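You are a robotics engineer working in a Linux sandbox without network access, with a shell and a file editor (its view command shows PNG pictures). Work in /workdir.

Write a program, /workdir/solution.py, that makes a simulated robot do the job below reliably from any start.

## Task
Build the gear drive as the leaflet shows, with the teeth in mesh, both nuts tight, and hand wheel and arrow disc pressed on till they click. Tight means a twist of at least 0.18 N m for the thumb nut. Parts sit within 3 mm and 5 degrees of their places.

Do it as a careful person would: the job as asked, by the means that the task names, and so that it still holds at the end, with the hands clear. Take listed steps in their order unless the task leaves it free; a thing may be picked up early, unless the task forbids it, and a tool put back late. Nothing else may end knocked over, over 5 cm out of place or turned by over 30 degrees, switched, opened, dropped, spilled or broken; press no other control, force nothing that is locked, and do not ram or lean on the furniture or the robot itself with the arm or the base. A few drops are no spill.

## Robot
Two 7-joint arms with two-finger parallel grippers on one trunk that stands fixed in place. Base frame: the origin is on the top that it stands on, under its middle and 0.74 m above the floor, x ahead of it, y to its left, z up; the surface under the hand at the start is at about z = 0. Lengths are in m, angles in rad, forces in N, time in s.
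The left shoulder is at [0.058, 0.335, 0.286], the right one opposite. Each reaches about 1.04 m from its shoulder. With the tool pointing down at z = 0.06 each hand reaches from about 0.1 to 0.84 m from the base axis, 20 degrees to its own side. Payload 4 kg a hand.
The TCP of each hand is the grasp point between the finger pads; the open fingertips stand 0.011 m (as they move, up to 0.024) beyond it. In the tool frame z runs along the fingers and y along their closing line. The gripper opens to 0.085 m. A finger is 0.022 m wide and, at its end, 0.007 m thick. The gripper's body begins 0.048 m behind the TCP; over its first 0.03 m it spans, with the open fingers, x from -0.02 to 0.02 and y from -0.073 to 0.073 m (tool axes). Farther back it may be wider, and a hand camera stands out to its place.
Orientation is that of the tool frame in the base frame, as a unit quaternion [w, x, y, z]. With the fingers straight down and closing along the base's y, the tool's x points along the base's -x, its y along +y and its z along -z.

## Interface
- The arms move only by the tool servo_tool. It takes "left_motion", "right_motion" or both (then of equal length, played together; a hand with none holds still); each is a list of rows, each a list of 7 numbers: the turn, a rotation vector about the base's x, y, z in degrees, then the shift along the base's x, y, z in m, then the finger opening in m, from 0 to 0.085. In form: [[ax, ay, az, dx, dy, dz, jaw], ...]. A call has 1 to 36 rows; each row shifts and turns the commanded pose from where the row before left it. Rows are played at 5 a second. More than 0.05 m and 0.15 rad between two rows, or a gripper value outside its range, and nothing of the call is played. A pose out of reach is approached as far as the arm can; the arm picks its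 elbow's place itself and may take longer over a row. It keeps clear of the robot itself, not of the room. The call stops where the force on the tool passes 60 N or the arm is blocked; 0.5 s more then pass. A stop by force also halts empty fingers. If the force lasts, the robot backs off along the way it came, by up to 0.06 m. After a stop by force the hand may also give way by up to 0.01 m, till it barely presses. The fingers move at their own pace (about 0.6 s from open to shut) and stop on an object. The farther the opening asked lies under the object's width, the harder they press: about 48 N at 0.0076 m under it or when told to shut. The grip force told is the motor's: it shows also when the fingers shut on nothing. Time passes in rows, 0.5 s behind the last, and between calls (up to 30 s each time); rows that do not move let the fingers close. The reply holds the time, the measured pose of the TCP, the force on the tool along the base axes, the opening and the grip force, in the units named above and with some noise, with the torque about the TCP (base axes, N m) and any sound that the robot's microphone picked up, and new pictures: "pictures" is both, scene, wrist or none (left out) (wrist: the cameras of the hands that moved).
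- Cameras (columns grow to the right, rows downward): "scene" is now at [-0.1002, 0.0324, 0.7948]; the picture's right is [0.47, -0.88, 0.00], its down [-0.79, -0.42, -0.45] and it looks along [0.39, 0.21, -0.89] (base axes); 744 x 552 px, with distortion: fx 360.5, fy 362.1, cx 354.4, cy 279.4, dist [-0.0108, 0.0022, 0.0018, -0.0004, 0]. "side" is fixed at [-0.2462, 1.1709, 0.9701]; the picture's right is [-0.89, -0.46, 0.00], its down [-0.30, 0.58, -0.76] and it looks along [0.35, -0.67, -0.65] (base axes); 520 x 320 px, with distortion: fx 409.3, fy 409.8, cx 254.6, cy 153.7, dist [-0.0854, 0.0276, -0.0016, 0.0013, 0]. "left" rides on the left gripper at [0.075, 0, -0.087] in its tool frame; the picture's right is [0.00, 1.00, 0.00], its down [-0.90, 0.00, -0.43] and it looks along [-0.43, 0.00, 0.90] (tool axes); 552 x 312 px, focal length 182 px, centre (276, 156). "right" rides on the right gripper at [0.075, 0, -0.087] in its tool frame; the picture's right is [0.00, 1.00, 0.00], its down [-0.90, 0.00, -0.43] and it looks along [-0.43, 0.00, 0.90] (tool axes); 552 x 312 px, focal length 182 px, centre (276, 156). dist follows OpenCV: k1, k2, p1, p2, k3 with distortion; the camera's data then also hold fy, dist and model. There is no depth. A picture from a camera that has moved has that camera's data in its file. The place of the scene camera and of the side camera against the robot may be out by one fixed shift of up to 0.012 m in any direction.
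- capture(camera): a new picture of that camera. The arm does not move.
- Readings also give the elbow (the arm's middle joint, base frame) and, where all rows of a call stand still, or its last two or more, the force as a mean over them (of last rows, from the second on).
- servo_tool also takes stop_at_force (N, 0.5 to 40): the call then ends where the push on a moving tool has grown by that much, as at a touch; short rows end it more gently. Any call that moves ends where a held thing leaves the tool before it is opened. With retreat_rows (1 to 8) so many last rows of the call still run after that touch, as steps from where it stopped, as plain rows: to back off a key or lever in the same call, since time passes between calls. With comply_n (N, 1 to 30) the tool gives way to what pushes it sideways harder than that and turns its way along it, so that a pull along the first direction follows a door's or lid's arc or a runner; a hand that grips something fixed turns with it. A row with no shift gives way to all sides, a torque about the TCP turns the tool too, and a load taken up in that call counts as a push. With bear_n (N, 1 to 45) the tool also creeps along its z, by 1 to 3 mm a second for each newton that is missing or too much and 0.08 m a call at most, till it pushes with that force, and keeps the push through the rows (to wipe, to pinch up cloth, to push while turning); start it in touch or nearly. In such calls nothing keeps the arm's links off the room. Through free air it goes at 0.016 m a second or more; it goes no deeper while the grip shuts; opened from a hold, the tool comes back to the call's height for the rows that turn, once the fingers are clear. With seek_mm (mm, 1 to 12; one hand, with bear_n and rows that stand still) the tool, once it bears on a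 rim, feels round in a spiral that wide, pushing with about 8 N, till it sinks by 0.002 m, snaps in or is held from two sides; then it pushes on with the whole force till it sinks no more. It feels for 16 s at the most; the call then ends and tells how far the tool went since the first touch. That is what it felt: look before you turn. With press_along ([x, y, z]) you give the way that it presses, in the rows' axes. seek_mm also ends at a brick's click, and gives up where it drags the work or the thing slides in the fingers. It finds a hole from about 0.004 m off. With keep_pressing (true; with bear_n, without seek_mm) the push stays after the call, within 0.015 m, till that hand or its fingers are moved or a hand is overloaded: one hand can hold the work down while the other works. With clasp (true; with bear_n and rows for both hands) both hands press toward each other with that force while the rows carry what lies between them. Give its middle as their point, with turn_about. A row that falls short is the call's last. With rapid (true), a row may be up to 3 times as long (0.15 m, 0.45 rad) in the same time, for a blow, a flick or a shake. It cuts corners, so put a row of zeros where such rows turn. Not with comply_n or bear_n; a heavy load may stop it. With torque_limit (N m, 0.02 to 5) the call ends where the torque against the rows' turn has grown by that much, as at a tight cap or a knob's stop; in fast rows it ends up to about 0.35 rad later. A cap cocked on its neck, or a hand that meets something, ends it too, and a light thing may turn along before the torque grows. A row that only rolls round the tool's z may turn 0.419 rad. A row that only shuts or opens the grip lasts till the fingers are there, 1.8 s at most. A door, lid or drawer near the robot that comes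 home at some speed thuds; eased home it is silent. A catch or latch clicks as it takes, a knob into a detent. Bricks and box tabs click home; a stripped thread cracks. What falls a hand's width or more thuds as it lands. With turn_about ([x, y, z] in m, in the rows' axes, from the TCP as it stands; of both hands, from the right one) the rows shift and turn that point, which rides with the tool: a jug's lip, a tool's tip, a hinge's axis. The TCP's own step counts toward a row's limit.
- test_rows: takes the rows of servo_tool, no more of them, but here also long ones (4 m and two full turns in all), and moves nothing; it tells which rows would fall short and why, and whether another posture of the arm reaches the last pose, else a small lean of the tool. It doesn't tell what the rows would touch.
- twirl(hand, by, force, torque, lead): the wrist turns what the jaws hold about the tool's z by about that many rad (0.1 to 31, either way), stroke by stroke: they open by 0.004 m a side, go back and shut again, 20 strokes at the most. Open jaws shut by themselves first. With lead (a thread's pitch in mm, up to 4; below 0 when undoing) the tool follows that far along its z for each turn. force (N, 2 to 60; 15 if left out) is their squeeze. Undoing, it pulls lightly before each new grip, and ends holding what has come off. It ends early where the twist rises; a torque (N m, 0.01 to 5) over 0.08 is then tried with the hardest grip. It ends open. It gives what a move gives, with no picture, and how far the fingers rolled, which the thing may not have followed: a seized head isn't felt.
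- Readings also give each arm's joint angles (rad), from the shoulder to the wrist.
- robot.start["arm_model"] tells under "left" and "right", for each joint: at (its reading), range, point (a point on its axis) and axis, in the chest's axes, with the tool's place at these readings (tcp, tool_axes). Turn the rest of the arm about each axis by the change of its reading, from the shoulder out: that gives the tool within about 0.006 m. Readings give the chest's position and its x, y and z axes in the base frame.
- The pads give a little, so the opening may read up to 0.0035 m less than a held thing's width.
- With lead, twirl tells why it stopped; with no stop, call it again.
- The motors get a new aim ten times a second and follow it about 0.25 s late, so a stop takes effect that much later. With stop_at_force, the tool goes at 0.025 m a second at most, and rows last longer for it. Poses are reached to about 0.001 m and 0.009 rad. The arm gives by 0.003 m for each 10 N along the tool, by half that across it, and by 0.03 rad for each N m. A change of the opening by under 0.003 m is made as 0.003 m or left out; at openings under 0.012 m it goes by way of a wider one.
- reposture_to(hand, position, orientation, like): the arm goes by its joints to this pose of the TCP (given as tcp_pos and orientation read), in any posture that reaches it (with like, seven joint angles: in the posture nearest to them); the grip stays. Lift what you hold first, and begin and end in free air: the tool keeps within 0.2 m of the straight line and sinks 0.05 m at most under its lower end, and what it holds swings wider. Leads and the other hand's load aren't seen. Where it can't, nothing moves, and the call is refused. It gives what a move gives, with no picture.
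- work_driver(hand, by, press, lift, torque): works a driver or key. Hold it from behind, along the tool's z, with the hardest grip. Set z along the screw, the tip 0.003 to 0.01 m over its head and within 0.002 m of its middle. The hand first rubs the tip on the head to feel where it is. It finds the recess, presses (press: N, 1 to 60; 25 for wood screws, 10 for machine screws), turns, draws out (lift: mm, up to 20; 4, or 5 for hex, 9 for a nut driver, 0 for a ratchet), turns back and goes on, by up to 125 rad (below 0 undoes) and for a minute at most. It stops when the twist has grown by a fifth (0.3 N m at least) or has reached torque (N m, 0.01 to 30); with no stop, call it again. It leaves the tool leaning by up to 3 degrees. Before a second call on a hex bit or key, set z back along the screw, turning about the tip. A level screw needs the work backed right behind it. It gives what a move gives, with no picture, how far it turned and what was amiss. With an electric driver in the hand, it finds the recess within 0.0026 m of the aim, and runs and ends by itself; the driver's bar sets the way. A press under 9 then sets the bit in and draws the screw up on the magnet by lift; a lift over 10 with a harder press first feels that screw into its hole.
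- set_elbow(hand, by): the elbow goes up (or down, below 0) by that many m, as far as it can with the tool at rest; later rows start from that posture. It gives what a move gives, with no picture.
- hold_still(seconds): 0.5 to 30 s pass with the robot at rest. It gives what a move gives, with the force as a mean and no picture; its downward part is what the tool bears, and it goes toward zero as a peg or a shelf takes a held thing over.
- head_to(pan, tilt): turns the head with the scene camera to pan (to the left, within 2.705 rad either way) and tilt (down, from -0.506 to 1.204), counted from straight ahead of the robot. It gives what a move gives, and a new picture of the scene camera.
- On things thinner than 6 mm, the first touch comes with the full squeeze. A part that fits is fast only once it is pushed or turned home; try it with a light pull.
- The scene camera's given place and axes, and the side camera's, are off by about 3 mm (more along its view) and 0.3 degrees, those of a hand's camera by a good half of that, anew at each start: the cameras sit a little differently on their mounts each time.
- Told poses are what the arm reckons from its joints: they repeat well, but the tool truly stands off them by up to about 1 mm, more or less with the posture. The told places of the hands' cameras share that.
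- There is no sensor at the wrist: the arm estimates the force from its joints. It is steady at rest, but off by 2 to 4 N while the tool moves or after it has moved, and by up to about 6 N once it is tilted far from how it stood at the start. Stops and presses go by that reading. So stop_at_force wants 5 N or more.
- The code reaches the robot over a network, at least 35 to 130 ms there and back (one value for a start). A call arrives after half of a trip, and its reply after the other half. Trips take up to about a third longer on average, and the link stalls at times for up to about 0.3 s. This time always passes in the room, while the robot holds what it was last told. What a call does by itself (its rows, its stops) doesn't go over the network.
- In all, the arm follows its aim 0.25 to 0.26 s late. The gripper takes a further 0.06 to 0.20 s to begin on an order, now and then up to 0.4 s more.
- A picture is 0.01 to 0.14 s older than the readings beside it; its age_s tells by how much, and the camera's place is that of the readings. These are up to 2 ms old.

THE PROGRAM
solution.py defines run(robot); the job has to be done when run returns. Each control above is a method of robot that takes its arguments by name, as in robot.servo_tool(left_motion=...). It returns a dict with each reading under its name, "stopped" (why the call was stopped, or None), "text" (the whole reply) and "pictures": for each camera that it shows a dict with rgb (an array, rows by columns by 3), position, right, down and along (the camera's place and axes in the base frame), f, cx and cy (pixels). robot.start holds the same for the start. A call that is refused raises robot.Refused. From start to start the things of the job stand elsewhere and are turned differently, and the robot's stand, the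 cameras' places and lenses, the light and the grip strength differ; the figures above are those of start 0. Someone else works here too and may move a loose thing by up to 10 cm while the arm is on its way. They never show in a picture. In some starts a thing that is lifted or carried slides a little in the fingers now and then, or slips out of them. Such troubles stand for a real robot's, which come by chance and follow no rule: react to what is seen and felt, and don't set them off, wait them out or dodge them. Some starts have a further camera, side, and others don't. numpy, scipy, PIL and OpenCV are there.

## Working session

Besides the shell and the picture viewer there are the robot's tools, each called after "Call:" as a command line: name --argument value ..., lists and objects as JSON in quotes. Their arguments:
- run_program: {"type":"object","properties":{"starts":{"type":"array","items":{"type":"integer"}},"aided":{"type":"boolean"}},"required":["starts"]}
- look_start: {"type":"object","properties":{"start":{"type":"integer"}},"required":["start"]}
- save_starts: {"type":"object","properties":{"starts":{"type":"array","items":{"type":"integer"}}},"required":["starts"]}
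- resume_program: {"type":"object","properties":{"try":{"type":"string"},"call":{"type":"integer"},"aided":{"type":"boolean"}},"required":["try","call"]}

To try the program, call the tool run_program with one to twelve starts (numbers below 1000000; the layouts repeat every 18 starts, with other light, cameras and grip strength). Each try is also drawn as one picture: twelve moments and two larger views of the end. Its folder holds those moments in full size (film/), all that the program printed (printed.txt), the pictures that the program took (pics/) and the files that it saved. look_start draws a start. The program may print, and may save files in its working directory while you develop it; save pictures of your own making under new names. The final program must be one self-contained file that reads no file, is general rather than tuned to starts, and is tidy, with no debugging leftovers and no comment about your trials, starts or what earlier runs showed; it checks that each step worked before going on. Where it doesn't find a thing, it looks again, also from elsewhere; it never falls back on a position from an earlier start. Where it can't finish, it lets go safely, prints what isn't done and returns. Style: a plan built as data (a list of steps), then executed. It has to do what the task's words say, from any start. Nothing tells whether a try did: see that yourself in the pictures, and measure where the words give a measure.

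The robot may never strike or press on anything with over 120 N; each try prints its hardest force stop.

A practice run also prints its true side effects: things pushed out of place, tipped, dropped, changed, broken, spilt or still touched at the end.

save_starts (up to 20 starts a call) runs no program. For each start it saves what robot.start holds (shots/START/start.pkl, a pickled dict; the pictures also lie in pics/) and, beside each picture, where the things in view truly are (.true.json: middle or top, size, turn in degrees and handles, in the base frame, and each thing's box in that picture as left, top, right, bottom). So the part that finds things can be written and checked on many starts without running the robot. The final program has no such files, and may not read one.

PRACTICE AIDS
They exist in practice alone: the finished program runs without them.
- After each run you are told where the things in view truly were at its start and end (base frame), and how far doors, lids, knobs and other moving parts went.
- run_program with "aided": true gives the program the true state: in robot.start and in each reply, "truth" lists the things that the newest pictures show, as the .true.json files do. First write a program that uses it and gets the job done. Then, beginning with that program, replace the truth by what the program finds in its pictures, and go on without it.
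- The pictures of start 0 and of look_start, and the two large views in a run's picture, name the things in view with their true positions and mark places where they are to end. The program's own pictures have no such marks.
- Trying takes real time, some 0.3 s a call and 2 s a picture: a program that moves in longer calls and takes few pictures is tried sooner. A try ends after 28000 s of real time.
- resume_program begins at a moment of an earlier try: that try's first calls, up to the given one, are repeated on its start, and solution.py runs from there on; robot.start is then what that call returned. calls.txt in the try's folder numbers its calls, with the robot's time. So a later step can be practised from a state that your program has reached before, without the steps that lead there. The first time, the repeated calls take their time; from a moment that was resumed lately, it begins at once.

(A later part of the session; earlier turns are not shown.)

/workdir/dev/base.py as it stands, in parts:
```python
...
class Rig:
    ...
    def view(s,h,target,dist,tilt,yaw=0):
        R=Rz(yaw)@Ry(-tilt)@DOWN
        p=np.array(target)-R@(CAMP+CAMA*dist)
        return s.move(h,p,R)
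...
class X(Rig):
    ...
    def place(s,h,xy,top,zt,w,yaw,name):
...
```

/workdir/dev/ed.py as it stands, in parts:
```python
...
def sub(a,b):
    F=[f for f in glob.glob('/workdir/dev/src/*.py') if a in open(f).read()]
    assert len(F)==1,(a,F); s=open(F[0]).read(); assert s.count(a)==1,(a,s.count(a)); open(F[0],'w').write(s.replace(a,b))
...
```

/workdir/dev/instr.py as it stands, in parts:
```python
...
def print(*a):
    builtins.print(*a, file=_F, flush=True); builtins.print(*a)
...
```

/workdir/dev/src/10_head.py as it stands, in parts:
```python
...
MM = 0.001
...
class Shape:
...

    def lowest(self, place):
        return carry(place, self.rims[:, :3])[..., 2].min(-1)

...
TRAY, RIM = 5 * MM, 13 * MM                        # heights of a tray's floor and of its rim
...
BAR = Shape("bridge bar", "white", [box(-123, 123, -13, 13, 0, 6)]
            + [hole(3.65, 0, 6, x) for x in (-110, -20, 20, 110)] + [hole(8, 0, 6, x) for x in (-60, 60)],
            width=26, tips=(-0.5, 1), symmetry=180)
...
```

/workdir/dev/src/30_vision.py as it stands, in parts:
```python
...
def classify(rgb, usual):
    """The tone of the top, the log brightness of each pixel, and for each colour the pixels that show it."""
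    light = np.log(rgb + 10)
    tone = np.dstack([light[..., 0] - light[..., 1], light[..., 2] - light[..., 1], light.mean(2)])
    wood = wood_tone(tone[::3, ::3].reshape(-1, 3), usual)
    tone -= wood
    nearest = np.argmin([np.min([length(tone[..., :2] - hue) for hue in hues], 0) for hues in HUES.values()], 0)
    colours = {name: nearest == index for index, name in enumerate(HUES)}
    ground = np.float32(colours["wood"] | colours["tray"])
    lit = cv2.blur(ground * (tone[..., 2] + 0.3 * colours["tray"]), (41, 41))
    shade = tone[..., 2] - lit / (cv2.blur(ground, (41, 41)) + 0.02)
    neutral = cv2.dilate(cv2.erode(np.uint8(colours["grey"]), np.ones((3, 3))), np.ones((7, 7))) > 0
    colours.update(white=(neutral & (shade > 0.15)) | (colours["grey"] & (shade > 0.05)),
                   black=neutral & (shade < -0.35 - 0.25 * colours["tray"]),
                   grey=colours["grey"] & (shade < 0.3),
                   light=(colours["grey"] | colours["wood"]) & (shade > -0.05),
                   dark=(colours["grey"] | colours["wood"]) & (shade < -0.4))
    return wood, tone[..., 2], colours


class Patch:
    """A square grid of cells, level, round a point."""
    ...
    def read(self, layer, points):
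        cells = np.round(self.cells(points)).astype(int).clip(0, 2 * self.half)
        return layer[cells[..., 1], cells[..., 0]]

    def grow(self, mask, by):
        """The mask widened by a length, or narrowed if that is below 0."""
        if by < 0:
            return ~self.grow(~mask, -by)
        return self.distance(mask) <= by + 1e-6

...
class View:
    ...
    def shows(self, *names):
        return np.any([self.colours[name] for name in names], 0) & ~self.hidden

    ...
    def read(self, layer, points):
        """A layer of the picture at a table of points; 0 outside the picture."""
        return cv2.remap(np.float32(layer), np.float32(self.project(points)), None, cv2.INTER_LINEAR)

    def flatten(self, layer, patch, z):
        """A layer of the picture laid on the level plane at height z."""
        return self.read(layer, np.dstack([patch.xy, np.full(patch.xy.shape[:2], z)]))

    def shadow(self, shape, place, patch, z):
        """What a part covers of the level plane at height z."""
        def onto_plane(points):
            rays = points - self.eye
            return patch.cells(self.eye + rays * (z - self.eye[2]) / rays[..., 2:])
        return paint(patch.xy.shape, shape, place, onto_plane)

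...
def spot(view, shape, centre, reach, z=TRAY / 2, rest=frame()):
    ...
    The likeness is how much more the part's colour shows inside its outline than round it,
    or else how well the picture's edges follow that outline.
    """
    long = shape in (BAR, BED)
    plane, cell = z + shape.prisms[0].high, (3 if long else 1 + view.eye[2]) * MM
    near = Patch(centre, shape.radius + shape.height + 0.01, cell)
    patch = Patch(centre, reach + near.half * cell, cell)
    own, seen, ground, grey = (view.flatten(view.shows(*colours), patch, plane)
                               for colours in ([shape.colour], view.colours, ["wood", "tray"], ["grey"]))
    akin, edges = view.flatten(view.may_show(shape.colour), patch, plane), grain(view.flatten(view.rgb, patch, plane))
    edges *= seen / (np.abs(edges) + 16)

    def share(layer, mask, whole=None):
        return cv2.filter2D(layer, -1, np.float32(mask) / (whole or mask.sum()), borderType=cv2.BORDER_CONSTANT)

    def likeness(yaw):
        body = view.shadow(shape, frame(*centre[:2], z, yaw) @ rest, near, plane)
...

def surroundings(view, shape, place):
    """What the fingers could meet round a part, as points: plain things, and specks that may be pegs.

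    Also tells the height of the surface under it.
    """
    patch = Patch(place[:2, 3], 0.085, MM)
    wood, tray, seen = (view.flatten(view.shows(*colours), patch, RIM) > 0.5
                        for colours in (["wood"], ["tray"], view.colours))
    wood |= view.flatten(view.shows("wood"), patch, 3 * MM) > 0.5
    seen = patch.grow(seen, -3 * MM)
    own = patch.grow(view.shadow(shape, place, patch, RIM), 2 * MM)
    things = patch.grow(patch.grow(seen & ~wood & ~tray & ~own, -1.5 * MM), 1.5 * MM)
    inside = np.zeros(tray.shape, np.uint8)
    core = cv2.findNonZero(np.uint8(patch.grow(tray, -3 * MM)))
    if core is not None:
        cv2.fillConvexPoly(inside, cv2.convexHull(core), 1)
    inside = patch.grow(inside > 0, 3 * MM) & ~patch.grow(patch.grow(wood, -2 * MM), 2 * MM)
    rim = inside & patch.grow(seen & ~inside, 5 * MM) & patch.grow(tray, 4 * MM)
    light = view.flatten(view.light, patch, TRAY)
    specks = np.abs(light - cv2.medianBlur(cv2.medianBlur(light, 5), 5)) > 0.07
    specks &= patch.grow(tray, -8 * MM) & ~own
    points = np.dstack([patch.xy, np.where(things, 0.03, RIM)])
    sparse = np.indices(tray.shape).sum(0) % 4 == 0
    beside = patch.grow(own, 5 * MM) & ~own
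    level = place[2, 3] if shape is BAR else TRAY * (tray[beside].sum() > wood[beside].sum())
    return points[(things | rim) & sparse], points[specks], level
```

```bash
cd /workdir && sed -n 1,360p dev/src/40_job.py
```

```text
# ---------------------------------------------------------------- the job

class Table:
    """What the pictures have shown of the top: where it is bare, and where the leaflet stands."""

    def __init__(self, scene):
        self.patch = Patch((0.3, 0), 0.9, 5 * MM)
        self.bare = np.zeros(self.patch.xy.shape[:2], bool)
        self.leaflet = find_leaflet(scene)

    def add(self, view):
        wood, seen = (view.flatten(view.shows(*colours), self.patch, 0) > 0.5 for colours in (["wood"], view.colours))
        seen &= length(self.patch.xy - view.eye[:2]) < 1.5 * view.eye[2]
        self.bare = np.where(seen, wood, self.bare)

    def room(self, arm, poses):
        """How far the arm stays from the leaflet at each pose, up to what is ample."""
        _, centres, radii = arm.postures(poses)
        x, y, z = np.moveaxis(carry(np.linalg.inv(self.leaflet), centres), -1, 0)
        depth, side, top = LEAFLET
        gaps = np.max([z * np.sin(LEAN) - x * np.cos(LEAN), x - depth, np.abs(y) - side - 0.015, z - top], 0)
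        return np.minimum((gaps - radii).min(1), AMPLE)

    def clutter(self, arm, poses):
        """How much of the hand and arm, behind the fingers, hangs low over other things at each pose."""
        _, centres, radii = arm.postures(poses)
        over = self.patch.read(self.patch.distance(~self.bare), centres) < radii
        behind = length(centres - poses[:, None, :3]) > 0.08
        return (np.maximum(TALLEST - centres[..., 2] + radii, 0) * (over & behind)).max(1) / 0.01

    def is_clear(self, arm, route):
        room = self.room(arm, route)
        return room.min() > min(room[0], room[-1]) - 3 * MM


class Job:
    """Carries out the steps, and keeps track of what lies where."""

    def __init__(self, robot):
        self.robot, self.table = robot, Table(View(robot.start["pictures"]["scene"]))
        self.sounds = set()             # what was heard since a part was last taken up
        self.turned = 0.0               # how far that part has been screwed down
        self.arms = [Arm(robot, "left", 1, self.sounds), Arm(robot, "right", -1, self.sounds)]
        self.out = list(self.arms)      # the arms that are not parked
        self.overview = []              # the views in which parts are sought
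        self.close_ups = []             # views of single parts, which may show others too
        self.visited = []               # (part, point): where the overview no longer holds
        self.bed = None
        self.built = {}                 # mounting step: its part's frame in the bed's
        self.begin_step()

    def begin_step(self):
        self.last_seen = None                           # where the step's part was last
        self.upset = False                              # whether it may have fallen over
        self.bumps = np.zeros((0, 3))                   # where the fingers met something unseen
        self.hits = {}                                  # (view, part, upset): its sightings there
        self.misses = 0                                 # looks that did not show the part
        self.tries = dict.fromkeys(self.arms, 0)

    def do(self, step):
        """Tries a step till it works. Tells whether it did."""
        self.begin_step()
        for attempt in range(ATTEMPTS):
            try:
                log("==", step)  #DEV
                if attempt % 3 == 0:
                    self.last_seen = None       # it may have been something else
                self.free_hands(step)
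                if step.mounting not in (step, *self.built):
                    self.mount(step.mounting)
                getattr(self, step.action)(step)
                return True
            except Exception as why:
                if not isinstance(why, (Setback, self.robot.Refused)): print("UNEXPECTED", traceback.format_exc())  #DEV
                print(f"{step}: {why}")
        return False

    def free_hands(self, step):
        for arm in self.out:
            arm.rise()
            if arm.load and arm.width > arm.load.width - 4 * MM:
                self.set_aside(arm, step)
            arm.load = None

    def finish(self, step):
        """Puts down what is still held and takes the hands away."""
        for action in (lambda: self.free_hands(step), self.park):
            try:
                action()
            except Exception as why:
                print(f"clearing the hands: {why}")

    # ------------------------------------------------------------ getting about

    def park(self, but=None):
        for arm in [arm for arm in self.out if arm is not but]:
            azimuth = arm.side * np.array([70, 55, 85]) * DEG
            spots = np.c_[0.39 * np.cos(azimuth), 0.39 * np.sin(azimuth), [0.01] * 3] + arm.shoulder
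            arm.jaw = arm.jaw if arm.load else OPEN
            poses = poses_that_put([0, 0, 0], spots, azimuth + np.pi, 0)
            if not any(arm.travel(pose, self.table.is_clear) for pose in poses):
                arm.play(arm.line(frame(z=0.35 - arm.aim[2, 3]) @ arm.aim))
                arm.unwind(poses[0])
                log("   forced park", arm.name)  #DEV
            elif abs(arm.joints[2]) > 1:
                log("   unwinding", arm.name, arm.joints)  #DEV
                with suppress(self.robot.Refused):
                    arm.unwind(pose_of(arm.aim))
            self.out.remove(arm)

    def approach(self, arm, stops, costs, ends=None):
        """Takes the arm to the best of the stops from which it can go on to the end. Returns its index."""
        ends = stops if ends is None else ends
        room = np.minimum(self.table.room(arm, stops), self.table.room(arm, ends))
        costs = costs + 0.15 * np.abs(wrap(stops[:, 3] - pose_of(arm.aim)[3])) + ((AMPLE - room) / 0.012) ** 2
        possible = arm.reaches(stops) & arm.reaches(ends) & (room > 0)
        for afresh in (False, True) if possible.any() else ():
            if abs(arm.joints[2]) > 1:
                log("   elbow", arm.name, arm.joints)  #DEV
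                arm.raise_elbow()
            self.park(but=None if afresh or abs(arm.joints[2]) > 1.5 else arm)
            self.out, left = [arm], possible.copy()
            for _ in range(6):
                best = np.flatnonzero(left)[costs[left].argmin()]
                if arm.travel(stops[best], self.table.is_clear, [tool_frame(ends[best])]):
                    log("   at", arm.name, stops[best, :3] / MM, stops[best, 3:] / DEG, f"cost {costs[best]:.2f} room {room[best]:.3f}")  #DEV
                    return best
                left &= length(wrap(stops[:, 3:] - stops[best, 3:])) > 14 * DEG
                if not left.any():
                    break
        raise OutOfReach(f"the {arm.name} arm cannot get there")

    def look_at(self, arm, point, distance=0.225, slant=0.0, yaw=None):
        """A picture of a point from above, or from about `slant` off the vertical."""
        yaws, tilts, ray = combinations((yaw or 0) + YAWS, np.array([0, -25, -45, 20]) * DEG,
                                        np.array([2, 11, 20, 27]) * DEG)
        ahead = arm.mount[:3, 3] + distance * np.c_[-np.sin(ray), 0 * ray, np.cos(ray)]
        poses = poses_that_put(ahead, point, yaws, tilts)
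        poses[:, 2] = np.maximum(poses[:, 2], TRAVEL - 0.015)
        costs = np.abs(ray + tilts - slant) / (15 * DEG) + np.abs(tilts) / (25 * DEG)
        self.approach(arm, poses, costs + (0 if yaw is None else 2 * np.abs(wrap(yaws - yaw))))
        view = arm.look()
        if not arm.load:
            self.table.add(view)
        return view

    # ------------------------------------------------------------ finding things

    def survey(self):
        self.park()
        scene = View(self.robot.capture(camera="scene")["pictures"]["scene"])
        self.overview, self.close_ups, self.visited = [*(arm.look() for arm in self.arms), scene], [], []
        self.table.leaflet = find_leaflet(scene)
        for view in self.overview:
            self.table.add(view)

    def wider_looks(self):
        """Widens the overview step by step. Yields how alike a thing must look to be worth a visit."""
        yield 0.6
        self.overview, self.close_ups = self.overview + self.close_ups, []
        yield 0.6
        self.survey()
        yield 0.55
        for arm, (x, y) in itertools.product(self.arms, [(0.15, 0.55), (0.4, 0.5), (0.38, 0.15), (0.15, 0.15)]):
            with suppress(OutOfReach):
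                self.overview.append(self.look_at(arm, [x, arm.side * y, 0], distance=0.36))
                yield 0.6
        yield from [0.35] * 2

    def leads(self, part):
        """Places where the part may lie, the likeliest first."""
        if self.last_seen is not None and part is not BED:
            place, self.last_seen = self.last_seen, None
            yield place
        for least in self.wider_looks():
            for view in self.overview:
                if (view, part, self.upset) not in self.hits:
                    self.hits[view, part, self.upset] = list(self.sightings(view, part, *view.field()))
            hits = [hit for view in self.overview for hit in self.hits[view, part, self.upset]]
            hits.sort(key=lambda hit: -hit[0])
            log("   hits", least, [(round(s, 2), *np.int32(p[:2, 3] / MM).tolist()) for s, p in hits[:5]])  #DEV
            fresh = (place for likeness, place in hits if likeness > least
                     and not any(kind is part and length(xy - place[:2, 3]) < 0.03 for kind, xy in self.visited))
            yield from itertools.islice(fresh, 3)

    def sightings(self, view, part, centre, reach):
        """(likeness, frame) for what looks like the loose part, and more so than like another."""
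        taken = view.covered([] if part is BED else [(PINS if self.upset else BED, self.bed), *self.assembly(self.bed)])
        rivals = [other for other in (TALL, NUT, DISC) if other is not part and other.colour == part.colour]
        for likeness, place in scan(view, part, centre, reach, part.rests if self.upset else part.rests[:1]):
            best_rival = max([hit[0] for other in rivals for hit in spot(view, other, place[:2, 3], 0.012)], default=0)
            if likeness > best_rival - 0.1 and view.read(taken, carry(place, [[[0, 0, 5 * MM]]])) < 0.5:
                astray = 0 if part is BED else max(0, apart(place, self.bed)[0] - 0.55)
                yield likeness - 0.3 * (likeness < best_rival) - 2 * float(astray), place

    def assembly(self, bed):
        return [(step.part, bed @ place) for step, place in self.built.items()]

    def assembly_points(self):
        things = [(BED, self.bed), *self.assembly(self.bed)]
        return np.vstack([carry(place, part.rims[part.rims[:, 6] < 0, :3][::2]) for part, place in things])

    def find_bed(self, arm):
        """Finds the bed and which way round it lies."""
        for lead in itertools.chain([] if self.bed is None else [self.bed], self.leads(BED)):
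            view = self.look_at(arm, lead[:3, 3], slant=11 * DEG, yaw=yaw_of(lead) + np.pi / 2)
            self.visited.append((BED, lead[:2, 3]))
            for place in [lead, *(hit[1] for hit in scan(view, BED, lead[:2, 3], 0.13))]:
                ways = [fit(BED, [view], way, UPRIGHT, self.assembly(way), (6, 4, 3, 2, 1.5))
                        for way in (place, place @ frame(yaw=np.pi))]
                place, share = max(ways, key=lambda way: label_contrast(view, way[0]))
                log("   bed", place[:3, 3] / MM, yaw_of(place) / DEG, share, [label_contrast(view, way[0]) for way in ways])  #DEV
                if share > 0.35 and label_contrast(view, place) > 0.3:
                    return place, view
        raise Setback("the bed is nowhere to be seen")

    def calibrate(self, arm):
        """Looks at the bed from several sides, and works out both its place and the camera's."""
        if arm.bed is not None:
            return
        arm.correction, arm.jaw = np.eye(4), OPEN
        self.bed, first = self.find_bed(arm)
        bed, heading = self.bed @ frame(z=-self.bed[2, 3]), pose_of(first.tool)[3]
        views = [first] + [self.look_at(arm, carry(bed, [x, 0, 0]), 0.22, 20 * DEG, heading + turn)
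                           for x, turn in ((-0.06, 0), (0.06, 0), (0.06, np.pi), (-0.06, np.pi))]

        def attempt(dx, dy):
            shift = within(bed, first.camera)[:2, :2] @ [dx, dy]
            guess = np.r_[dx, dy, 0, 0, 0, 0, shift, 0] * MM

            def as_seen(change):
                values = guess + change
                moved = bed @ frame(values[6], values[7], 0, values[8])
                return [view.camera @ within(view.camera @ nudge(values), moved) for view in views]

            freedom = [2 * MM] * 3 + [0.05 * DEG] * 3 + [5 * MM, 5 * MM, 0.1]
            change, share = align(BED, views, as_seen, freedom, self.assembly(bed), (5, 4, 3, 2, 1.5, 1.5))
            return guess + change, share

        attempts = map(attempt, *combinations([-3, 0, 3], np.arange(-4.5, 5, 1.5)))
        values, share = max(attempts, key=lambda result: result[1])
        log("   calibrated", arm.name, values[:3] / MM, values[3:6] / DEG, f"share {share:.2f}")  #DEV
        if share < 0.35:
            raise Setback("the views of the bed disagree")
        arm.correction = nudge(values)
        self.bed = arm.bed = bed @ frame(values[6], values[7], 0, values[8])
        compare(BED, self.bed)  #DEV

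    def check_bed(self, arm, view):
        """Makes sure that the bed still lies about where it was measured, and follows any creep."""
        others = self.assembly(arm.bed) + ([(arm.load, view.tool @ arm.grip)] if arm.load else [])
        place, share = fit(BED, [view], arm.bed, (MM, MM, 0, 0, 0, 0.01), others, (2, 1.5))
        log("   bed check", within(arm.bed, place)[:2, 3] / MM, f"{yaw_of(within(arm.bed, place)) / DEG:.2f} share {share:.2f}")  #DEV
        moved = apart(place @ within(arm.bed, view.tool), view.tool)[0]
        if share < 0.25 or moved > 2 * MM:
            for each in self.arms:
                each.bed = None
            raise Setback("the bed has moved")
        self.bed = arm.bed = between(arm.bed, place, [0.4 if moved < MM else 0.8])[0]

    def recognise(self, view, part, lead):
        """The frame of the part that the view shows plainly and near a point, or None."""
        hits = [hit for hit in self.sightings(view, part, lead, 0.13) if hit[0] > 0.4]
        log("   near", [(round(s, 2), *np.int32(p[:3, 3] / MM).tolist()) for s, p in hits][::2])  #DEV
        while hits:
            _, nearest = min(hits, key=lambda hit: length(hit[1][:3, 3] - lead) - 0.3 * min(hit[0], 0.75))
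            same = [place for _, place in hits if apart(place, nearest)[0] < part.radius]
            place, share = max((fit_any_spin(part, [view], place, LEVEL) for place in same[:2]), key=lambda r: r[1])
            if share > (0.2 if self.upset else 0.3):
                return place
            hits = [hit for hit in hits if apart(hit[1], nearest)[0] >= part.radius]
        return None

    def find(self, step):
        """Finds the step's part. Returns the arm that looks down on it, its view and the part's frame."""
        part = step.part
        for place in self.leads(part):
            for _ in range(3):
                arm, lead = self.arm_to_fetch(step, place), place[:3, 3]
                self.visited.append((part, lead[:2]))
                try:
                    self.calibrate(arm)
                    arm.jaw = OPEN
                    side = yaw_of(place) + np.pi * (0.5 + self.misses) if part is BAR else 2.4 * self.misses or None
                    view = self.look_at(arm, lead, yaw=side)
                except OutOfReach:
                    self.tries[arm] += 1
                    break
                place = self.recognise(view, part, lead)
                if place is None:
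                    self.misses += 1
                    break
                if length(place[:2, 3] - lead[:2]) < 0.03:
                    self.visited.append((part, place[:2, 3]))
                    self.close_ups.append(view)
                    self.last_seen = place
                    return arm, view, place
        self.upset = True
        raise Setback(f"the {part.name} is nowhere to be seen")

    # ------------------------------------------------------------ fetching and carrying

    def serves(self, arm, step):
        """Whether the arm can work at the step's place with its fingers straight down."""
        yaws, heights = combinations(yaw_of(self.bed) + np.array([0, np.pi]), [step.z + 25, step.entry + 45])
        points = carry(self.bed, np.c_[0 * heights + step.x, 0 * heights, heights] * MM)
        return arm.reaches(poses_that_put([0, 0, 0], points, yaws, 0)).reshape(2, 2).all(1).any()

    def arm_to_fetch(self, step, place):
        poses, costs = ways_to_take(step.part, place)

        def bother(arm):
            best = np.sort(np.where(arm.reaches(poses), costs, 20))[:len(costs) // 30 + 1]
            return best.mean() + 3 * (not self.serves(arm, step)) + 0.3 * (arm not in self.out) + 0.4 * self.tries[arm]

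        return min(self.arms, key=bother)

    def awkwardness(self, arm, step, place, poses):
        """For each way to take the part, how badly it suits the way in which the part has to go on."""
        holds, spins, costs = within(place, tool_frame(poses)), self.spins(step), []
        for spin in spins[::1 + len(spins) // 30]:
            ends = pose_of(self.bed @ frame(step.x * MM, 0, step.entry * MM, spin) @ holds)
            costs.append(np.where(arm.reaches(ends, 1.3), 4 * np.sin(ends[:, 3] - yaw_of(self.bed)) ** 2, 5))
        return np.min(costs, 0)

    def take(self, arm, step, view, place):
        """Takes up a part that the view shows from above. Tells whether it lay level."""
        part, views = step.part, [view]
        self.tries[arm] += 1
        if self.upset and part is not BAR:
            views.append(self.look_at(arm, place[:3, 3], 0.19, 40 * DEG))
            self.last_seen = place = attitude(part, views, place, surroundings(view, part, place)[2])
        things, specks, level = surroundings(view, part, place)
        things = np.vstack([things, self.assembly_points()])
        arm.jaw = opened = part.width + 14 * MM
        for _ in range(2):
            planned = place = resting_place(part, views, place, level)
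            poses, costs = ways_to_take(part, place)
            able = arm.reaches(poses)
            poses, costs = poses[able], costs[able] + self.table.clutter(arm, poses[able])
            costs += 0 if has_fallen(place) else self.awkwardness(arm, step, place, poses)
            crowded = [crowding(poses, points, part.width, opened) for points in (things, self.bumps, specks)]
            costs += np.dot([2, 0.3, 0.2], crowded)
            roomy = crowded[0] < 1 + self.tries[arm]
            if not roomy.any():
                self.tries[arm] += 8
                raise OutOfReach(f"the {arm.name} hand has no room beside the {part.name}")
            pose = self.hover(arm, poses[roomy], costs[roomy])
            views.append(arm.look())
            again, share = fit(part, views[-1:], place, LEVEL)
            log("   again", within(place, again)[:2, 3] / MM, f"share {share:.2f}")  #DEV
            if share < 0.25 or apart(again, place)[0] > 6 * MM:
                raise Setback(f"the {part.name} is not where it was")
            place = resting_place(part, views, place, level)
            if lean_of(within(planned, place)) < 6 * DEG:
                break
        compare(part, place)  #DEV
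        shift = carry(place, [0, 0, part.waist]) - carry(planned, [0, 0, part.waist])
        self.grasp(arm, part, place, frame(*shift) @ tool_frame(pose))
        return lean_of(place) < 6 * DEG
```

```bash
cd /workdir && sed -n 361,700p dev/src/40_job.py; cat dev/instr.py dev/tip.py dev/build.py dev/sm.sh
```

```text
    def take_back(self, arm, part, place):
        """Takes a part off its shaft again."""
        arm.jaw = part.width + 10 * MM
        poses, costs = ways_to_take(part, place)
        costs += 2 * crowding(poses, self.assembly_points(), part.width, arm.jaw)
        self.grasp(arm, part, place, tool_frame(self.hover(arm, poses, costs)))

    def hover(self, arm, poses, costs):
        """Stops a little short of the best of the poses that the arm can get to. Returns that pose."""
        stops = poses_that_put([0, 0, 0.035], poses[:, :3], poses[:, 3], poses[:, 4])
        return poses[self.approach(arm, stops, costs, poses)]

    def grasp(self, arm, part, place, goal):
        """Goes on to the goal, shuts the fingers on the part, sees how it sits in them and lifts it."""
        opened, self.upset = arm.jaw, True
        for force in (7, 9):
            if not arm.play(arm.line(goal, 3 * MM), stop_at_force=force) or apart(arm.tool, goal)[0] < 2 * MM:
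                break
        else:
            tips = combinations([-0.011, 0, 0.011], np.array([-1, 1]) * (opened / 2 + 3 * MM), [fingertip(opened)])
            self.bumps = np.vstack([self.bumps, carry(arm.tool, tips.T)])
            raise Setback(f"the fingers met something beside the {part.name}")
        arm.set_jaw(part.width - 10 * MM)
        if abs(arm.width - part.width) > 2.5 * MM:
            arm.set_jaw(opened)
            raise Setback(f"the fingers did not close on the {part.name}")
        view = arm.look()
        grip = within(view.tool, place)
        grip[1, 3] = 0
        held, share = fit(part, [view], view.tool @ grip, IN_HAND, reaches=(3, 2, 1.5))
        arm.load, arm.grip = part, within(view.tool, held)
        self.sounds.clear()
        self.turned = 0.0
        log("   grip", grip[:3, 3] / MM, arm.grip[:3, 3] / MM, f"w {arm.width} share {share:.2f}")  #DEV
        self.carry_on(arm, arm.rise)

    def carry_on(self, arm, move):
        """Makes a move with a load, and notes where to look for it should it have been lost."""
        try:
            return move()
        finally:
            self.last_seen = frame(*arm.tool[:2, 3], 0, yaw_of(arm.tool @ arm.grip))

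    def check_grip(self, arm, view):
        """Makes sure that the load is still held, and measures how far it has slid along the fingers."""
        part, expected = arm.load, view.tool @ arm.grip
        held, share = fit(part, [view], expected, IN_HAND, reaches=(3, 2, 1.5))
        slid, slid_share = max((fit(part, [view], view.tool @ frame(z=by * MM) @ arm.grip, ON_AXIS, reaches=(2, 1.5))
                                for by in range(-10, 11, 2)), key=lambda result: result[1])
        log("   grip check", (within(view.tool, held) - arm.grip)[:3, 3] / MM, f"{apart(held, expected)[1] / DEG:.1f} w {arm.width} share {share:.2f} slid", (within(view.tool, slid) - arm.grip)[:3, 3] / MM, f"{slid_share:.2f}")  #DEV
        compare(part, expected)  #DEV
        if slid_share > share + 0.1 * (apart(held, expected)[0] < MM) and apart(slid, expected)[0] > 1.5 * MM:
            expected, held, share = slid, slid, slid_share
        if abs(arm.width - part.width) > 2.5 * MM or share < 0.25 or apart(held, expected)[0] > 2 * MM:
            raise Setback(f"the {part.name} has slipped in the fingers")
        trust = 1 if apart(held, expected)[1] > 2 * DEG else 0.5
        arm.grip = within(view.tool, between(expected, held, [trust])[0])

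    def set_aside(self, arm, step):
        """Stands the load on a bare spot, from where an arm can take it straight to its place."""
        patch, part = self.table.patch, arm.load
        room = patch.distance(~self.table.bare)
        nearby = np.where(length(patch.xy - self.bed[:2, 3]) < 0.4, room, -1)[::5, ::5]
        spots = patch.xy[::5, ::5][nearby >= min(0.04, 0.7 * nearby.max())]
        index, spins = combinations(range(len(spots)), YAWS)
        points = np.c_[spots[index.astype(int)], 0 * spins]
        ends = arm.poses_to_stand(points, spins)
        ends[:, 2] -= part.lowest(tool_frame(ends[0]) @ arm.grip)
        straight = poses_that_put([0, 0, 0.025], points, spins, 0)
        handy = np.max([each.reaches(straight).reshape(-1, len(YAWS)).mean(1) * (1 if self.serves(each, step) else 0.5)
                        for each in self.arms], 0)
        margin = patch.read(room, carry(tool_frame(ends) @ arm.grip, part.rims[::5, :3])).min(1)
        costs = (10 * (1 - handy[index.astype(int)]) + 20 * (margin < 0.025) - 30 * np.minimum(margin, 0.06)
                 + 2 * length(points - self.bed[:3, 3]) + length(points - arm.aim[:3, 3])
                 + 3 * self.table.clutter(arm, ends))
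        stops = ends + [0, 0, 0.035, 0, 0]
        for _ in range(4):
            point = points[self.carry_on(arm, lambda: self.approach(arm, stops, costs, ends))]
            view, near = arm.look(), Patch(point, part.width / 2 + 0.015, MM)
            foreign = ~view.shows("wood") & ~view.covered([(part, view.tool @ arm.grip)])
            if not near.grow(view.flatten(foreign, near, 0) > 0.5, -5 * MM).any():
                break
            costs += 50 * (length(points - point) < 0.08)
        for force in (6, 8):
            arm.lower(min(arm.foot + 4 * MM, arm.tips - 0.5 * MM), force)
            if min(arm.foot, arm.tips) < 8 * MM:
                break
        self.last_seen = frame(*point, yaw_of(arm.tool @ arm.grip))
        arm.let_go()
        arm.rise()

    # ------------------------------------------------------------ the steps

    def mount(self, step):
        """Puts a part on its shaft, peg or stud, and sees that it sits there."""
        if step not in self.built:
            self.deliver(step)
        arm = max(self.arms, key=lambda arm: 2 * (arm in self.out) + self.serves(arm, step))
        place = self.inspect(arm, step)
        askew = step.part in (WHEEL, DISC) and abs(yaw_of(place)) > 3 * DEG
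        if askew or place[2, 3] > (step.z + 3) * MM:
            self.take_back(arm, step.part, arm.bed @ place)
            del self.built[step]
            self.carry_on(arm, lambda: self.slide_on(arm, step))
            raise Setback(f"the {step.part.name} did not sit right and was put on again")
        self.built[step] = step.seat(yaw_of(place))

    def deliver(self, step):
        """Fetches a part and slides it on, by way of the table if it needs another grip or the other hand."""
        if self.bed is None:
            self.bed = next(self.leads(BED), None)
            if self.bed is None:
                raise Setback("the bed is nowhere to be seen")
        for _ in range(5):
            arm, view, place = self.find(step)
            with suppress(OutOfReach):
                if self.take(arm, step, view, place):
                    return self.carry_on(arm, lambda: self.slide_on(arm, step))
            log("   another way")  #DEV
            self.free_hands(step)
        raise Setback(f"no arm can bring the {step.part.name} to its place")

    def spins(self, step):
        """The turns against the bed at which a part may go on."""
        if step.meshes:
            driver = next(place for done, place in self.built.items() if done.part is step.meshes)
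            return -yaw_of(driver) * SMALL / LARGE + np.arange(LARGE) * TURN / LARGE
        return np.arange(0, TURN - 0.01, step.part.symmetry if step.part.symmetry >= np.pi else 6 * DEG)

    def slide_on(self, arm, step):
        """Brings the load over its place, lowers it as far as the fingertips may go and lets go."""
        part, spins = step.part, yaw_of(arm.bed) + self.spins(step)
        above = np.array([step.x, 0, step.entry + 10]) * MM
        stops = arm.poses_to_stand(carry(arm.bed, above), spins)
        ends = stops - [0, 0, above[2] - step.z * MM, 0, 0]
        costs = 3 * crowding(ends, self.assembly_points(), part.width, part.width + 10 * MM)
        roomy = costs < 5
        costs += np.abs(np.sin(stops[:, 3] - yaw_of(arm.bed)))
        spin = spins[roomy][self.approach(arm, stops[roomy], costs[roomy], ends[roomy])]
        for dx, dy in GROPING:
            view = arm.look()
            self.check_grip(arm, view)
            self.check_bed(arm, view)
            pose = arm.poses_to_stand(carry(arm.bed, above), [spin])[0]
            pose[:3] += carry(frame(yaw=pose[3]), [dx * MM, dy * MM, 0])
            arm.glide(arm.line(tool_frame(pose)))
            bottom = step.z * MM + max(-5 * MM, arm.foot - arm.tips)
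            if bottom > (step.z + 5 if step.meshes else step.entry - 4) * MM:
                raise Setback(f"the {part.name} has slid too far up the fingers")
            for turn in (0, 4, -8, 12, 0) if step.meshes else (0, 0):
                arm.lower(arm.foot - bottom, 7)
                log("   lowered", f"gap {arm.foot / MM - step.z:.1f}", within(arm.bed, arm.tool @ arm.grip)[:2, 3] / MM - [step.x, 0])  #DEV
                if arm.foot < max((step.z + 2.2) * MM, bottom + 1.5 * MM):
                    self.built[step] = step.seat(yaw_of(within(arm.bed, arm.tool @ arm.grip)))
                    return arm.let_go()
                if turn and arm.foot < (step.entry - 2) * MM:
                    held = arm.aim @ arm.grip
                    arm.play(arm.line(held @ frame(z=2 * MM, yaw=turn * DEG) @ np.linalg.inv(arm.grip)))
            arm.glide(arm.line(frame(z=above[2] - arm.foot) @ arm.aim, 0.02))
        raise Setback(f"the {part.name} does not go down")

    def inspect(self, arm, step):
        """Looks for the part on its shaft, seated or not. Returns its frame in the bed's."""
        arm.rise()
        for slant in (None, 15 * DEG, 30 * DEG):
            self.calibrate(arm)
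            seat = arm.bed @ self.built.get(step, step.seat())
            view = self.look_at(arm, seat[:3, 3], 0.2, slant) if slant else arm.look()
            if slant:
                self.check_bed(arm, view)
            elif apart(view.tool, seat)[0] > TRAVEL:
                continue
            fits = [fit(step.part, [view], seat @ frame(z=up * MM), ON_AXIS, reaches=(3, 2, 1.5))
                    for up in np.arange(0, step.entry - step.z + 1, 3)]
            place, share = max(fits, key=lambda found: found[1] - 0.1 * ((found[0] - seat)[2, 3] > 3 * MM))
            log("   inspect", within(seat, place)[:3, 3] / MM, f"{yaw_of(within(seat, place)) / DEG:.1f} share {share:.2f} {view.colour_share(step.part, place):.2f}")  #DEV
            compare(step.part, place)  #DEV
            if share > 0.2 and 2 * share + view.colour_share(step.part, place) > 1.2:
                return within(arm.bed, place)
        self.built.pop(step.mounting, None)
        raise Setback(f"the {step.part.name} is not at its place")

    def confirm(self, arm, step):
        """Makes sure that the part is down on its seat."""
        if self.inspect(arm, step)[2, 3] > (step.z + 3) * MM:
            raise Setback(f"the {step.part.name} is not down on its seat")

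    def nut_poses(self, bed, step, yaws, tilt):
        """The tool poses that have the fingertips at the nut, as far as it has been run down."""
        height = (step.z + 3 + 11 * abs(np.sin(tilt))) * MM + max(0, 6 * MM - PITCH * self.turned / TURN)
        return poses_that_put([0, 0, fingertip(NUT.width)], carry(bed, [step.x * MM, 0, height]), yaws, tilt)

    def free_yaws(self, step, arm, tilt):
        """The longest run of yaws, in rising order, through which an arm can turn the nut."""
        yaws = np.arange(0, 2 * TURN, 6 * DEG)
        poses = self.nut_poses(self.bed, step, yaws, tilt)
        able = np.all([arm.reaches(poses + [0, 0, up, 0, 0]) for up in (-6 * MM, 0.03)], 0)
        able &= self.table.room(arm, poses) > 0.015
        runs = [run[able[run]] for run in np.split(np.arange(len(yaws)), np.flatnonzero(~able))]
        return yaws[max(runs, key=len)][:54]

    def reach_for_nut(self, step):
        """Puts the open fingers round the nut. Returns the arm, its tilt and the yaws between which it can turn."""
        def merit(way):
            arm, tilt = way
            return (len(self.free_yaws(step, arm, tilt)) * (1 - abs(tilt) if tilt else 4)
                    * (1 + 0.2 * (arm in self.out)) * 0.7 ** self.tries[arm])

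        arm, tilt = max(itertools.product(self.arms, np.arange(-20, 21, 10) * DEG), key=merit)
        self.tries[arm] += 1
        self.calibrate(arm)
        yaws, arm.jaw = self.free_yaws(step, arm, tilt), NUT.width + 10 * MM
        ends = self.nut_poses(arm.bed, step, yaws, tilt)
        off_middle = np.abs(np.arange(len(yaws)) - len(yaws) / 2) / 5
        yaw = yaws[self.approach(arm, ends + [0, 0, 0.03, 0, 0], off_middle, ends)]
        self.check_bed(arm, arm.look())
        if arm.play(arm.line(tool_frame(self.nut_poses(arm.bed, step, [yaw], tilt)[0]), 3 * MM), stop_at_force=9):
            raise Setback("the fingers met something beside the nut")

        def can_turn_to(end):
            poses = self.nut_poses(arm.bed, step, np.linspace(yaw, end + 0.1 * np.sign(end - yaw), 12), tilt)
            return self.table.room(arm, poses).min() > 0.01 and arm.can_follow(tool_frame(poses))

        limits = yaws[[-1, 0]] if tilt else yaw + arm.joints[6] + np.array([2.65, -2.65])
        start, end = (next(filter(can_turn_to, np.linspace(limit, yaw, 20)), yaw) for limit in limits)
        if start - end < 35 * DEG:
            raise OutOfReach(f"the {arm.name} arm has no room to turn the nut")
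        return arm, tilt, start, end

    def tighten(self, step):
        """Runs a nut down its stud, stroke by stroke, and pulls it tight."""
        arm, tilt, start, end = self.reach_for_nut(step)
        middle, opened = (start + end) / 2, arm.jaw

        def yaw():
            return middle + wrap(pose_of(arm.aim)[3] - middle)

        def bit_by_bit(angle):
            return np.linspace(0, angle, int(abs(angle) / (0.14 if tilt else 0.38)) + 2)

        def stroke(begin, angle, squeeze, **options):
            """Takes the nut, turns it and lets go. Returns the twist that it stood at the end."""
            first, *rest = tool_frame(self.nut_poses(arm.bed, step, yaw() + bit_by_bit(begin - yaw()), tilt))
            arm.glide([*arm.line(first), *rest])
            arm.set_jaw(NUT.width - squeeze)
            if not 0 < NUT.width + MM - arm.width < 2.7 * MM:
                arm.set_jaw(opened)
                self.inspect(arm, step)
                raise Setback("the fingers did not close on the nut")
            nut, turns = arm.aim @ frame(z=fingertip(NUT.width), pitch=tilt), bit_by_bit(angle)[1:]
            stopped = arm.play(nut @ frame(z=PITCH * turns / TURN, yaw=turns) @ within(nut, arm.aim), **options)
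            twist = arm.twist
            arm.set_jaw(opened)
            self.turned += begin - yaw()
            log("   stroke", f"{(begin - yaw()) / DEG:.0f}/{angle / DEG:.0f} twist {twist - arm.twist:.2f} turns {self.turned / TURN:.1f}", (arm.tool - arm.aim)[:3, 3] / MM, (stopped or "")[25:60])  #DEV
            return np.inf if stopped and options else twist - arm.twist

        # The grip is light till the nut resists, lest the bed turn along; the hard one goes by small angles.
        pulls = []
        for _ in range(80):
            if max(pulls[-3:], default=0) < 0.15:
                angle = min(start - end, max(5.8 * TURN - self.turned, 100 * DEG))
                if stroke(start, angle, 3 * MM, torque_limit=0.2) < 0.08 and self.turned < 8 * TURN:
                    continue
            pulls.append(stroke(start - len(pulls) % 5 * 6 * DEG, 6 * DEG, NUT.width))
            if pulls[-1] > TIGHT and max(pulls[-4:-1], default=0) > TIGHT:
                return self.confirm(arm, step)
        raise Setback("the nut does not come tight")

    def heard_click(self):
        return any("snap" in sound or "click" in sound for sound in self.sounds)

    def press(self, step):
        """Presses a part down with the fingertips till it clicks."""
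        arm = max(self.arms, key=lambda arm: 3 * self.serves(arm, step) + (arm in self.out) - 0.6 * self.tries[arm])
        self.tries[arm] += 1
        self.calibrate(arm)
        arm.jaw = step.part.width - 24 * MM
        yaws = yaw_of(arm.bed) + np.array([0, 180, 15, 195, -15, 165]) * DEG
        top = carry(arm.bed, [step.x * MM, 0, step.z * MM + step.part.prisms[0].high])
        ends = poses_that_put([0, 0, fingertip(arm.jaw)], top, yaws, 0)
        self.approach(arm, ends + [0, 0, 0.008, 0, 0], np.arange(6) // 2, ends)
        for force in (25, 40):
            arm.lower(0.025, force)
            log("   pressed", force, f"{(arm.tool[2, 3] - ends[0, 2]) / MM:.1f}", arm.reading[arm.name + "_force"], self.sounds)  #DEV
            if self.heard_click():
                break
        else:
            arm.play([arm.aim] * 10, bear_n=45)
        self.confirm(arm, step)
        if not self.heard_click():
            raise Setback(f"the {step.part.name} did not click")


def run(robot):
    job, steps = Job(robot), list(PLAN)
    while steps and job.do(steps[0]):
        steps.pop(0)
    job.finish((steps or PLAN)[0])
    print("Not done: " + "; ".join(map(str, steps)) if steps else "The gear drive is built.")


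# ---- DEV instrumentation
import pickle, traceback, time
np.set_printoptions(precision=1, suppress=True, linewidth=200)
_S = dict(t=0, truth=[], n=0, call=0, trace=[])
import builtins
_F = open('log.txt', 'w')
def log(*a): builtins.print(f"[{_S['t']:5.0f} c{_S['call']} p{_S['n']}]", *a, file=_F, flush=True)
def print(*a):
    builtins.print(*a, file=_F, flush=True); builtins.print(*a)
def trace(arm, chunk, options):
    d = within(chunk[-1], arm.tool)
    _S['trace'].append((_S['call'], _S['t'], arm.name, len(chunk), options, pose_of(chunk[-1]), pose_of(arm.tool), arm.reading[arm.name + '_joint angles'], arm.reading['stopped'], arm.reading[arm.name + '_force']))
    if arm.reading.get('heard'): log('   heard', arm.reading['heard'])
    if 'out of reach' in arm.reading['text']: log('   !!', arm.reading['text'][:200].replace('\n', ' '))
def keep(arm, picture, view):
    pickle.dump(dict(pic=picture, arm=arm.name, corr=arm.correction, wood=arm.wood, tool=view.tool, width=arm.width, truth=_S['truth'], bed=arm.bed, load=arm.load and arm.load.name, grip=arm.grip,
                     who=[f.name for f in traceback.extract_stack()[-6:-2]]), open(f"v{_S['n']:03d}.pkl", 'wb'))
def compare(part, place):
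    T = [t for t in _S['truth'] if part.name in t['name']]
    if T:
        c = carry(place, [0, 0, part.height / 2]); t = min(T, key=lambda t: length(c - t['centre']))
        log('   vs truth', (c - t['centre']) / MM, f"spin {wrap(yaw_of(place) - t['yaw'] * DEG, part.symmetry or (TURN if part is BED else 1e-9)) / DEG:.1f} lean {lean_of(place) / DEG:.0f}/{t['tilt']} foot {t['foot_top_z'][0]}")
class _Robot:
    def __init__(s, r): s.r = r; s.start = r.start; s.Refused = r.Refused
    def __getattr__(s, k):
        def f(**kw):
            d = getattr(s.r, k)(**kw); _S['call'] += 1
            _S['t'] = d.get('time_s', _S['t'])
            if k == 'capture':
                _S['n'] += 1; _S['truth'] = d.get('truth', [])
                if kw['camera'] in ('scene', 'side'): pickle.dump(dict(pic=d['pictures'][kw['camera']], arm=None, truth=_S['truth'], who=['scene']), open(f"v{_S['n']:03d}.pkl", 'wb'))
            return d
        return f
_run = run
def run(robot):
    t0 = time.time(); c0 = time.process_time()
    try: _run(_Robot(robot))
    finally:
        pickle.dump(_S['trace'], open('trace.pkl', 'wb')); log(f'real {time.time() - t0:.0f} s, cpu {time.process_time() - c0:.0f} s')

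# ---- DEV: tips parts over, for practice
_ways = ways_to_take
def _tip(job, arm, step, tilts, z):
    patch = job.table.patch; room = patch.distance(~job.table.bare)
    spots = patch.xy[::5, ::5][(room[::5, ::5] > 0.04) & (length(patch.xy[::5, ::5] - job.bed[:2, 3]) < 0.4) & (patch.xy[::5, ::5, 0] > 0.1)]
    i, yaws, tilt = combinations(range(len(spots)), YAWS, tilts)
    pts = np.c_[spots[i.astype(int)], 0 * yaws + z]
    poses = poses_that_put(carry(arm.grip, [0, 0, step.part.waist]), pts, yaws, tilt)
    _, c, r = arm.postures(poses)
    low = c[..., 2] - r
    bad = ((patch.read(room, c) < r) & (low < 0.065)).sum(1) + 10 * (low.min(1) < 0.008)
    k = job.approach(arm, poses, 30 * bad - 40 * np.minimum(patch.read(room, pts), 0.09) + 2 * np.abs(tilt - tilts[0]) + 2 * length(pts - job.bed[:3, 3]))
    arm.load = None; arm.set_jaw(OPEN); arm.rise()
    return pts[k]
def _run(robot):
    global ways_to_take
    job = Job(robot); job.bed = next(job.leads(BED)); rng = np.random.default_rng(int(abs(robot.start['pictures']['scene']['f']) * 1000))
    job.awkwardness = lambda *a: 0
    for step in [PLAN[i] for i in rng.permutation([14, 12, 8, 6, 5, 3, 2])[:5]]:
        job.begin_step(); log('==', step)
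        want = (15 if step.part in (TALL, SHORT) else rng.choice([45, 45, 15])) * DEG
        def ways_to_take(part, place):
            p, c = _ways(part, place); return p, c + 8 * np.abs(p[:, 4] - want)
        try:
            job.free_hands(step)
            arm, view, place = job.find(step); job.take(arm, step, view, place)
            p = _tip(job, arm, step, np.array([-80, -70]) * DEG, {RED: 0.04, TALL: 0.02, SHORT: 0.02, NUT: 0.025}.get(step.part, 0.035))
            v = job.look_at(arm, [*p[:2], 0])
            T = [t for t in _S['truth'] if step.part.name in t['name']]
            if T:
                t = min(T, key=lambda t: length(t['centre'] - p)); p = [*t['centre'][:2], 0]
                job.look_at(arm, p); log('   tipped', t)
                job.look_at(arm, p, 0.19, 40 * DEG)
        except Setback as why: print(why)
    job.park()
    ways_to_take = _ways; del job.awkwardness; job.survey(); log('######## BUILD')
    begin = job.begin_step
    def begin_step(): begin(); job.upset = True
    job.begin_step = begin_step; steps = list(PLAN)
    while steps and job.do(steps[0]): steps.pop(0)
    job.finish((steps or PLAN)[0]); print(len(steps), 'left')
import sys,glob
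src=''.join(open(f).read() for f in sorted(glob.glob('/workdir/dev/src/*.py')))
if 'final' in sys.argv: src=''.join(l for l in src.splitlines(True) if not l.rstrip().endswith('#DEV'))
else: src+=open('/workdir/dev/instr.py').read()+''.join(open(a).read() for a in sys.argv[1:])
open('/workdir/solution.py','w').write(src); compile(src,'solution.py','exec'); print(len(src.splitlines()),'lines')
#!/bin/bash
# brief log
grep -v -E "vs truth|resting|again|bed check|grip |test_rows|hits" runs/$1/${LOG:-log.txt} | cut -c1-${2:-150} | awk '{k=$0; sub(/^\[[^]]*\] */,"",k); split(k,a," "); key=a[1] a[2]; if(a[1]=="stroke") key="stroke"; if(key==last && (a[1]=="no"||a[1]=="stroke")) {n++} else {if(n) print "      ... x" n; n=0; print}; last=key}'
```

```bash
cd /workdir && cat dev/ed.py dev/rv.py dev/show.py && cp -r dev/src dev/src_028 && python - <<'EOF'
import sys; sys.path.insert(0,'dev'); from ed import *
sub('''                   dark=(colours["grey"] | colours["wood"]) & (shade < -0.4))
''','''                   dark=(colours["grey"] | colours["wood"]) & (shade < -0.4),
                   work=np.zeros(shade.shape, bool))     # the bed and what is built on it, once they are known
''')
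sub('''for colours in ([shape.colour], view.colours, ["wood", "tray"], ["grey"]))''','''for colours in ([shape.colour], view.colours, ["wood", "tray", "work"], ["grey"]))''')
sub('''def surroundings(view, shape, place):
    """What the fingers could meet round a part, as points: plain things, and specks that may be pegs.

    Also tells the height of the surface under it.
    """
    patch = Patch(place[:2, 3], 0.085, MM)
    wood, tray, seen = (view.flatten(view.shows(*colours), patch, RIM) > 0.5
                        for colours in (["wood"], ["tray"], view.colours))
''','''def level_under(view, shape, place):
    """The height of the surface that a part lies on."""
    if shape is BAR or shape.lowest(place) > 8 * MM:
        return shape.lowest(place)
    patch = Patch(place[:2, 3], 0.085, MM)
    own = view.shadow(shape, place, patch, RIM)
    beside = patch.grow(own, 7 * MM) & ~patch.grow(own, 2 * MM)
    wood, tray = (view.flatten(view.shows(colour), patch, RIM)[beside].sum() for colour in ("wood", "tray"))
    return TRAY * (tray > wood)


def surroundings(view, shape, place):
    """What the fingers could meet round a part, the work aside: points of plain things and of specks."""
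    patch = Patch(place[:2, 3], 0.085, MM)
    wood, tray, work, seen = (view.flatten(view.shows(*colours), patch, RIM) > 0.5
                              for colours in (["wood"], ["tray"], ["work"], view.colours))
''')
sub('seen & ~wood & ~tray & ~own, -1.5','seen & ~wood & ~tray & ~work & ~own, -1.5')
sub('''    beside = patch.grow(own, 5 * MM) & ~own
    level = place[2, 3] if shape is BAR else TRAY * (tray[beside].sum() > wood[beside].sum())
    return points[(things | rim) & sparse], points[specks], level
''','''    return points[(things | rim) & sparse], points[specks]
''')
EOF
python - <<'EOF'
import re
s=open('/workdir/dev/src/10_head.py').read()
print(s[s.index('def lowest'):s.index('def lowest')+120])
EOF
```

```text
import glob
def sub(a,b):
    F=[f for f in glob.glob('/workdir/dev/src/*.py') if a in open(f).read()]
    assert len(F)==1,(a,F); s=open(F[0]).read(); assert s.count(a)==1,(a,s.count(a)); open(F[0],'w').write(s.replace(a,b))
def span(a,z,b):
    F=[f for f in glob.glob('/workdir/dev/src/*.py') if a in open(f).read()]
    assert len(F)==1,(a,F); s=open(F[0]).read(); i=s.index(a); j=s.index(z,i+1) if z else len(s); open(F[0],'w').write(s[:i]+b+s[j:])
import sys,glob,pickle
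sys.path.insert(0,'/workdir/dev')
from u import tile
exec(''.join(open(f).read() for f in sorted(glob.glob('/workdir/dev/src/*.py'))))
np.set_printoptions(precision=2, suppress=True, linewidth=200)
VERB=False
def log(*a):
    if VERB: print(*a)
def compare(*a): pass
PARTS={s.name:s for s in (BED,SHORT,TALL,RED,YELLOW,GREEN,BLUE,BAR,NUT,WHEEL,DISC)}
def rundir(run): return f'/workdir/runs/{run}'
def rv(run,n):
    d=pickle.load(open(f'{rundir(run)}/v{n:03d}.pkl','rb'))
    v=View(d['pic'],d.get('corr',np.eye(4)),d.get('wood',(0.21,-0.28,0) if d['arm'] else (-1,1,0))); v.d=d; v.raw=d['pic']['rgb']
    if d['arm']:
        v.tool=d['tool']; m=np.zeros(v.hidden.shape,np.uint8)
        for b in gripper_blocks(d['width']): cv2.fillConvexPoly(m,cv2.convexHull(np.int32(v.project(carry(v.tool,b)).round())),1)
        v.hidden=m>0
    return v
def truth(v,part): return [frame(*t['centre'][:2],t['foot_top_z'][0],t['yaw']*DEG) for t in v.d['truth'] if part.name in t['name']]
def overlay(v,shape,place,size=300,others=(),pad=10):
    P,W=shape.edges(carry(np.linalg.inv(place),v.eye),v.focal[0]); P=carry(place,P); q=v.project(P)
    ok=v.read(~v.covered(others),P[None])[0]>0.9
    qq=q[ok] if ok.sum()>3 else q
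    c=(qq.min(0)+qq.max(0))/2; r=(qq.max(0)-qq.min(0)).max()/2+pad; s=size/2/r
    im=cv2.warpAffine(np.uint8(255*(v.raw[...,::-1]/255)**0.7),np.array([[s,0,size/2-s*c[0]],[0,s,size/2-s*c[1]]]),(size,size),flags=cv2.INTER_CUBIC)
    for a in q[ok]: cv2.circle(im,tuple(np.int32(((a-c)*s+size/2)*16)),14,(255,0,255),-1,cv2.LINE_AA,4)
    return im
import re
def step_parts(run):
    """picture number -> part of the current step"""
    out={}; cur=None
    for l in open(rundir(run)+'/log.txt'):
        m=re.match(r'\[ *\d+ c\d+ p(\d+)\] == \w+ the (.*) at',l)
        if m: out[int(m[1])+1]=PARTS[m[2]]
    res={}
    for n in range(1,len(glob.glob(rundir(run)+'/v*.pkl'))+1):
        cur=out.get(n,cur); res[n]=cur
    return res
def tagged(run,tag):
    return [int(re.match(r'\[ *\d+ c\d+ p(\d+)\]',l)[1]) for l in open(rundir(run)+'/log.txt') if re.match(r'\[[^]]*\] +'+tag,l)]
def truth_t(v,part): 
    T=[t for t in v.d['truth'] if part.name in t['name']]
    return min(T,key=lambda t:length(t['centre'][:2]-carry(v.tool,[0,0,0.04])[:2])) if T else None
def tframe(t): return frame(*t['centre'][:2],t['foot_top_z'][0],t['yaw']*DEG)
import numpy as np
PAL=dict(wood=(90,140,190),grey=(128,128,128),tray=(140,140,40),cloth=(255,255,0),blue=(255,0,0),green=(0,200,0),red=(0,0,255),yellow=(0,255,255),orange=(0,128,255),white=(255,255,255),black=(0,0,0))
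def classes(v):
    im=np.zeros(v.rgb.shape,np.uint8)
    for k,c in PAL.items(): im[v.colours[k]]=c
    return im
def lowest(self, place):
        return carry(place, self.rims[:, :3])[..., 2].min(-1)

    def relief(self, layers):
  
```

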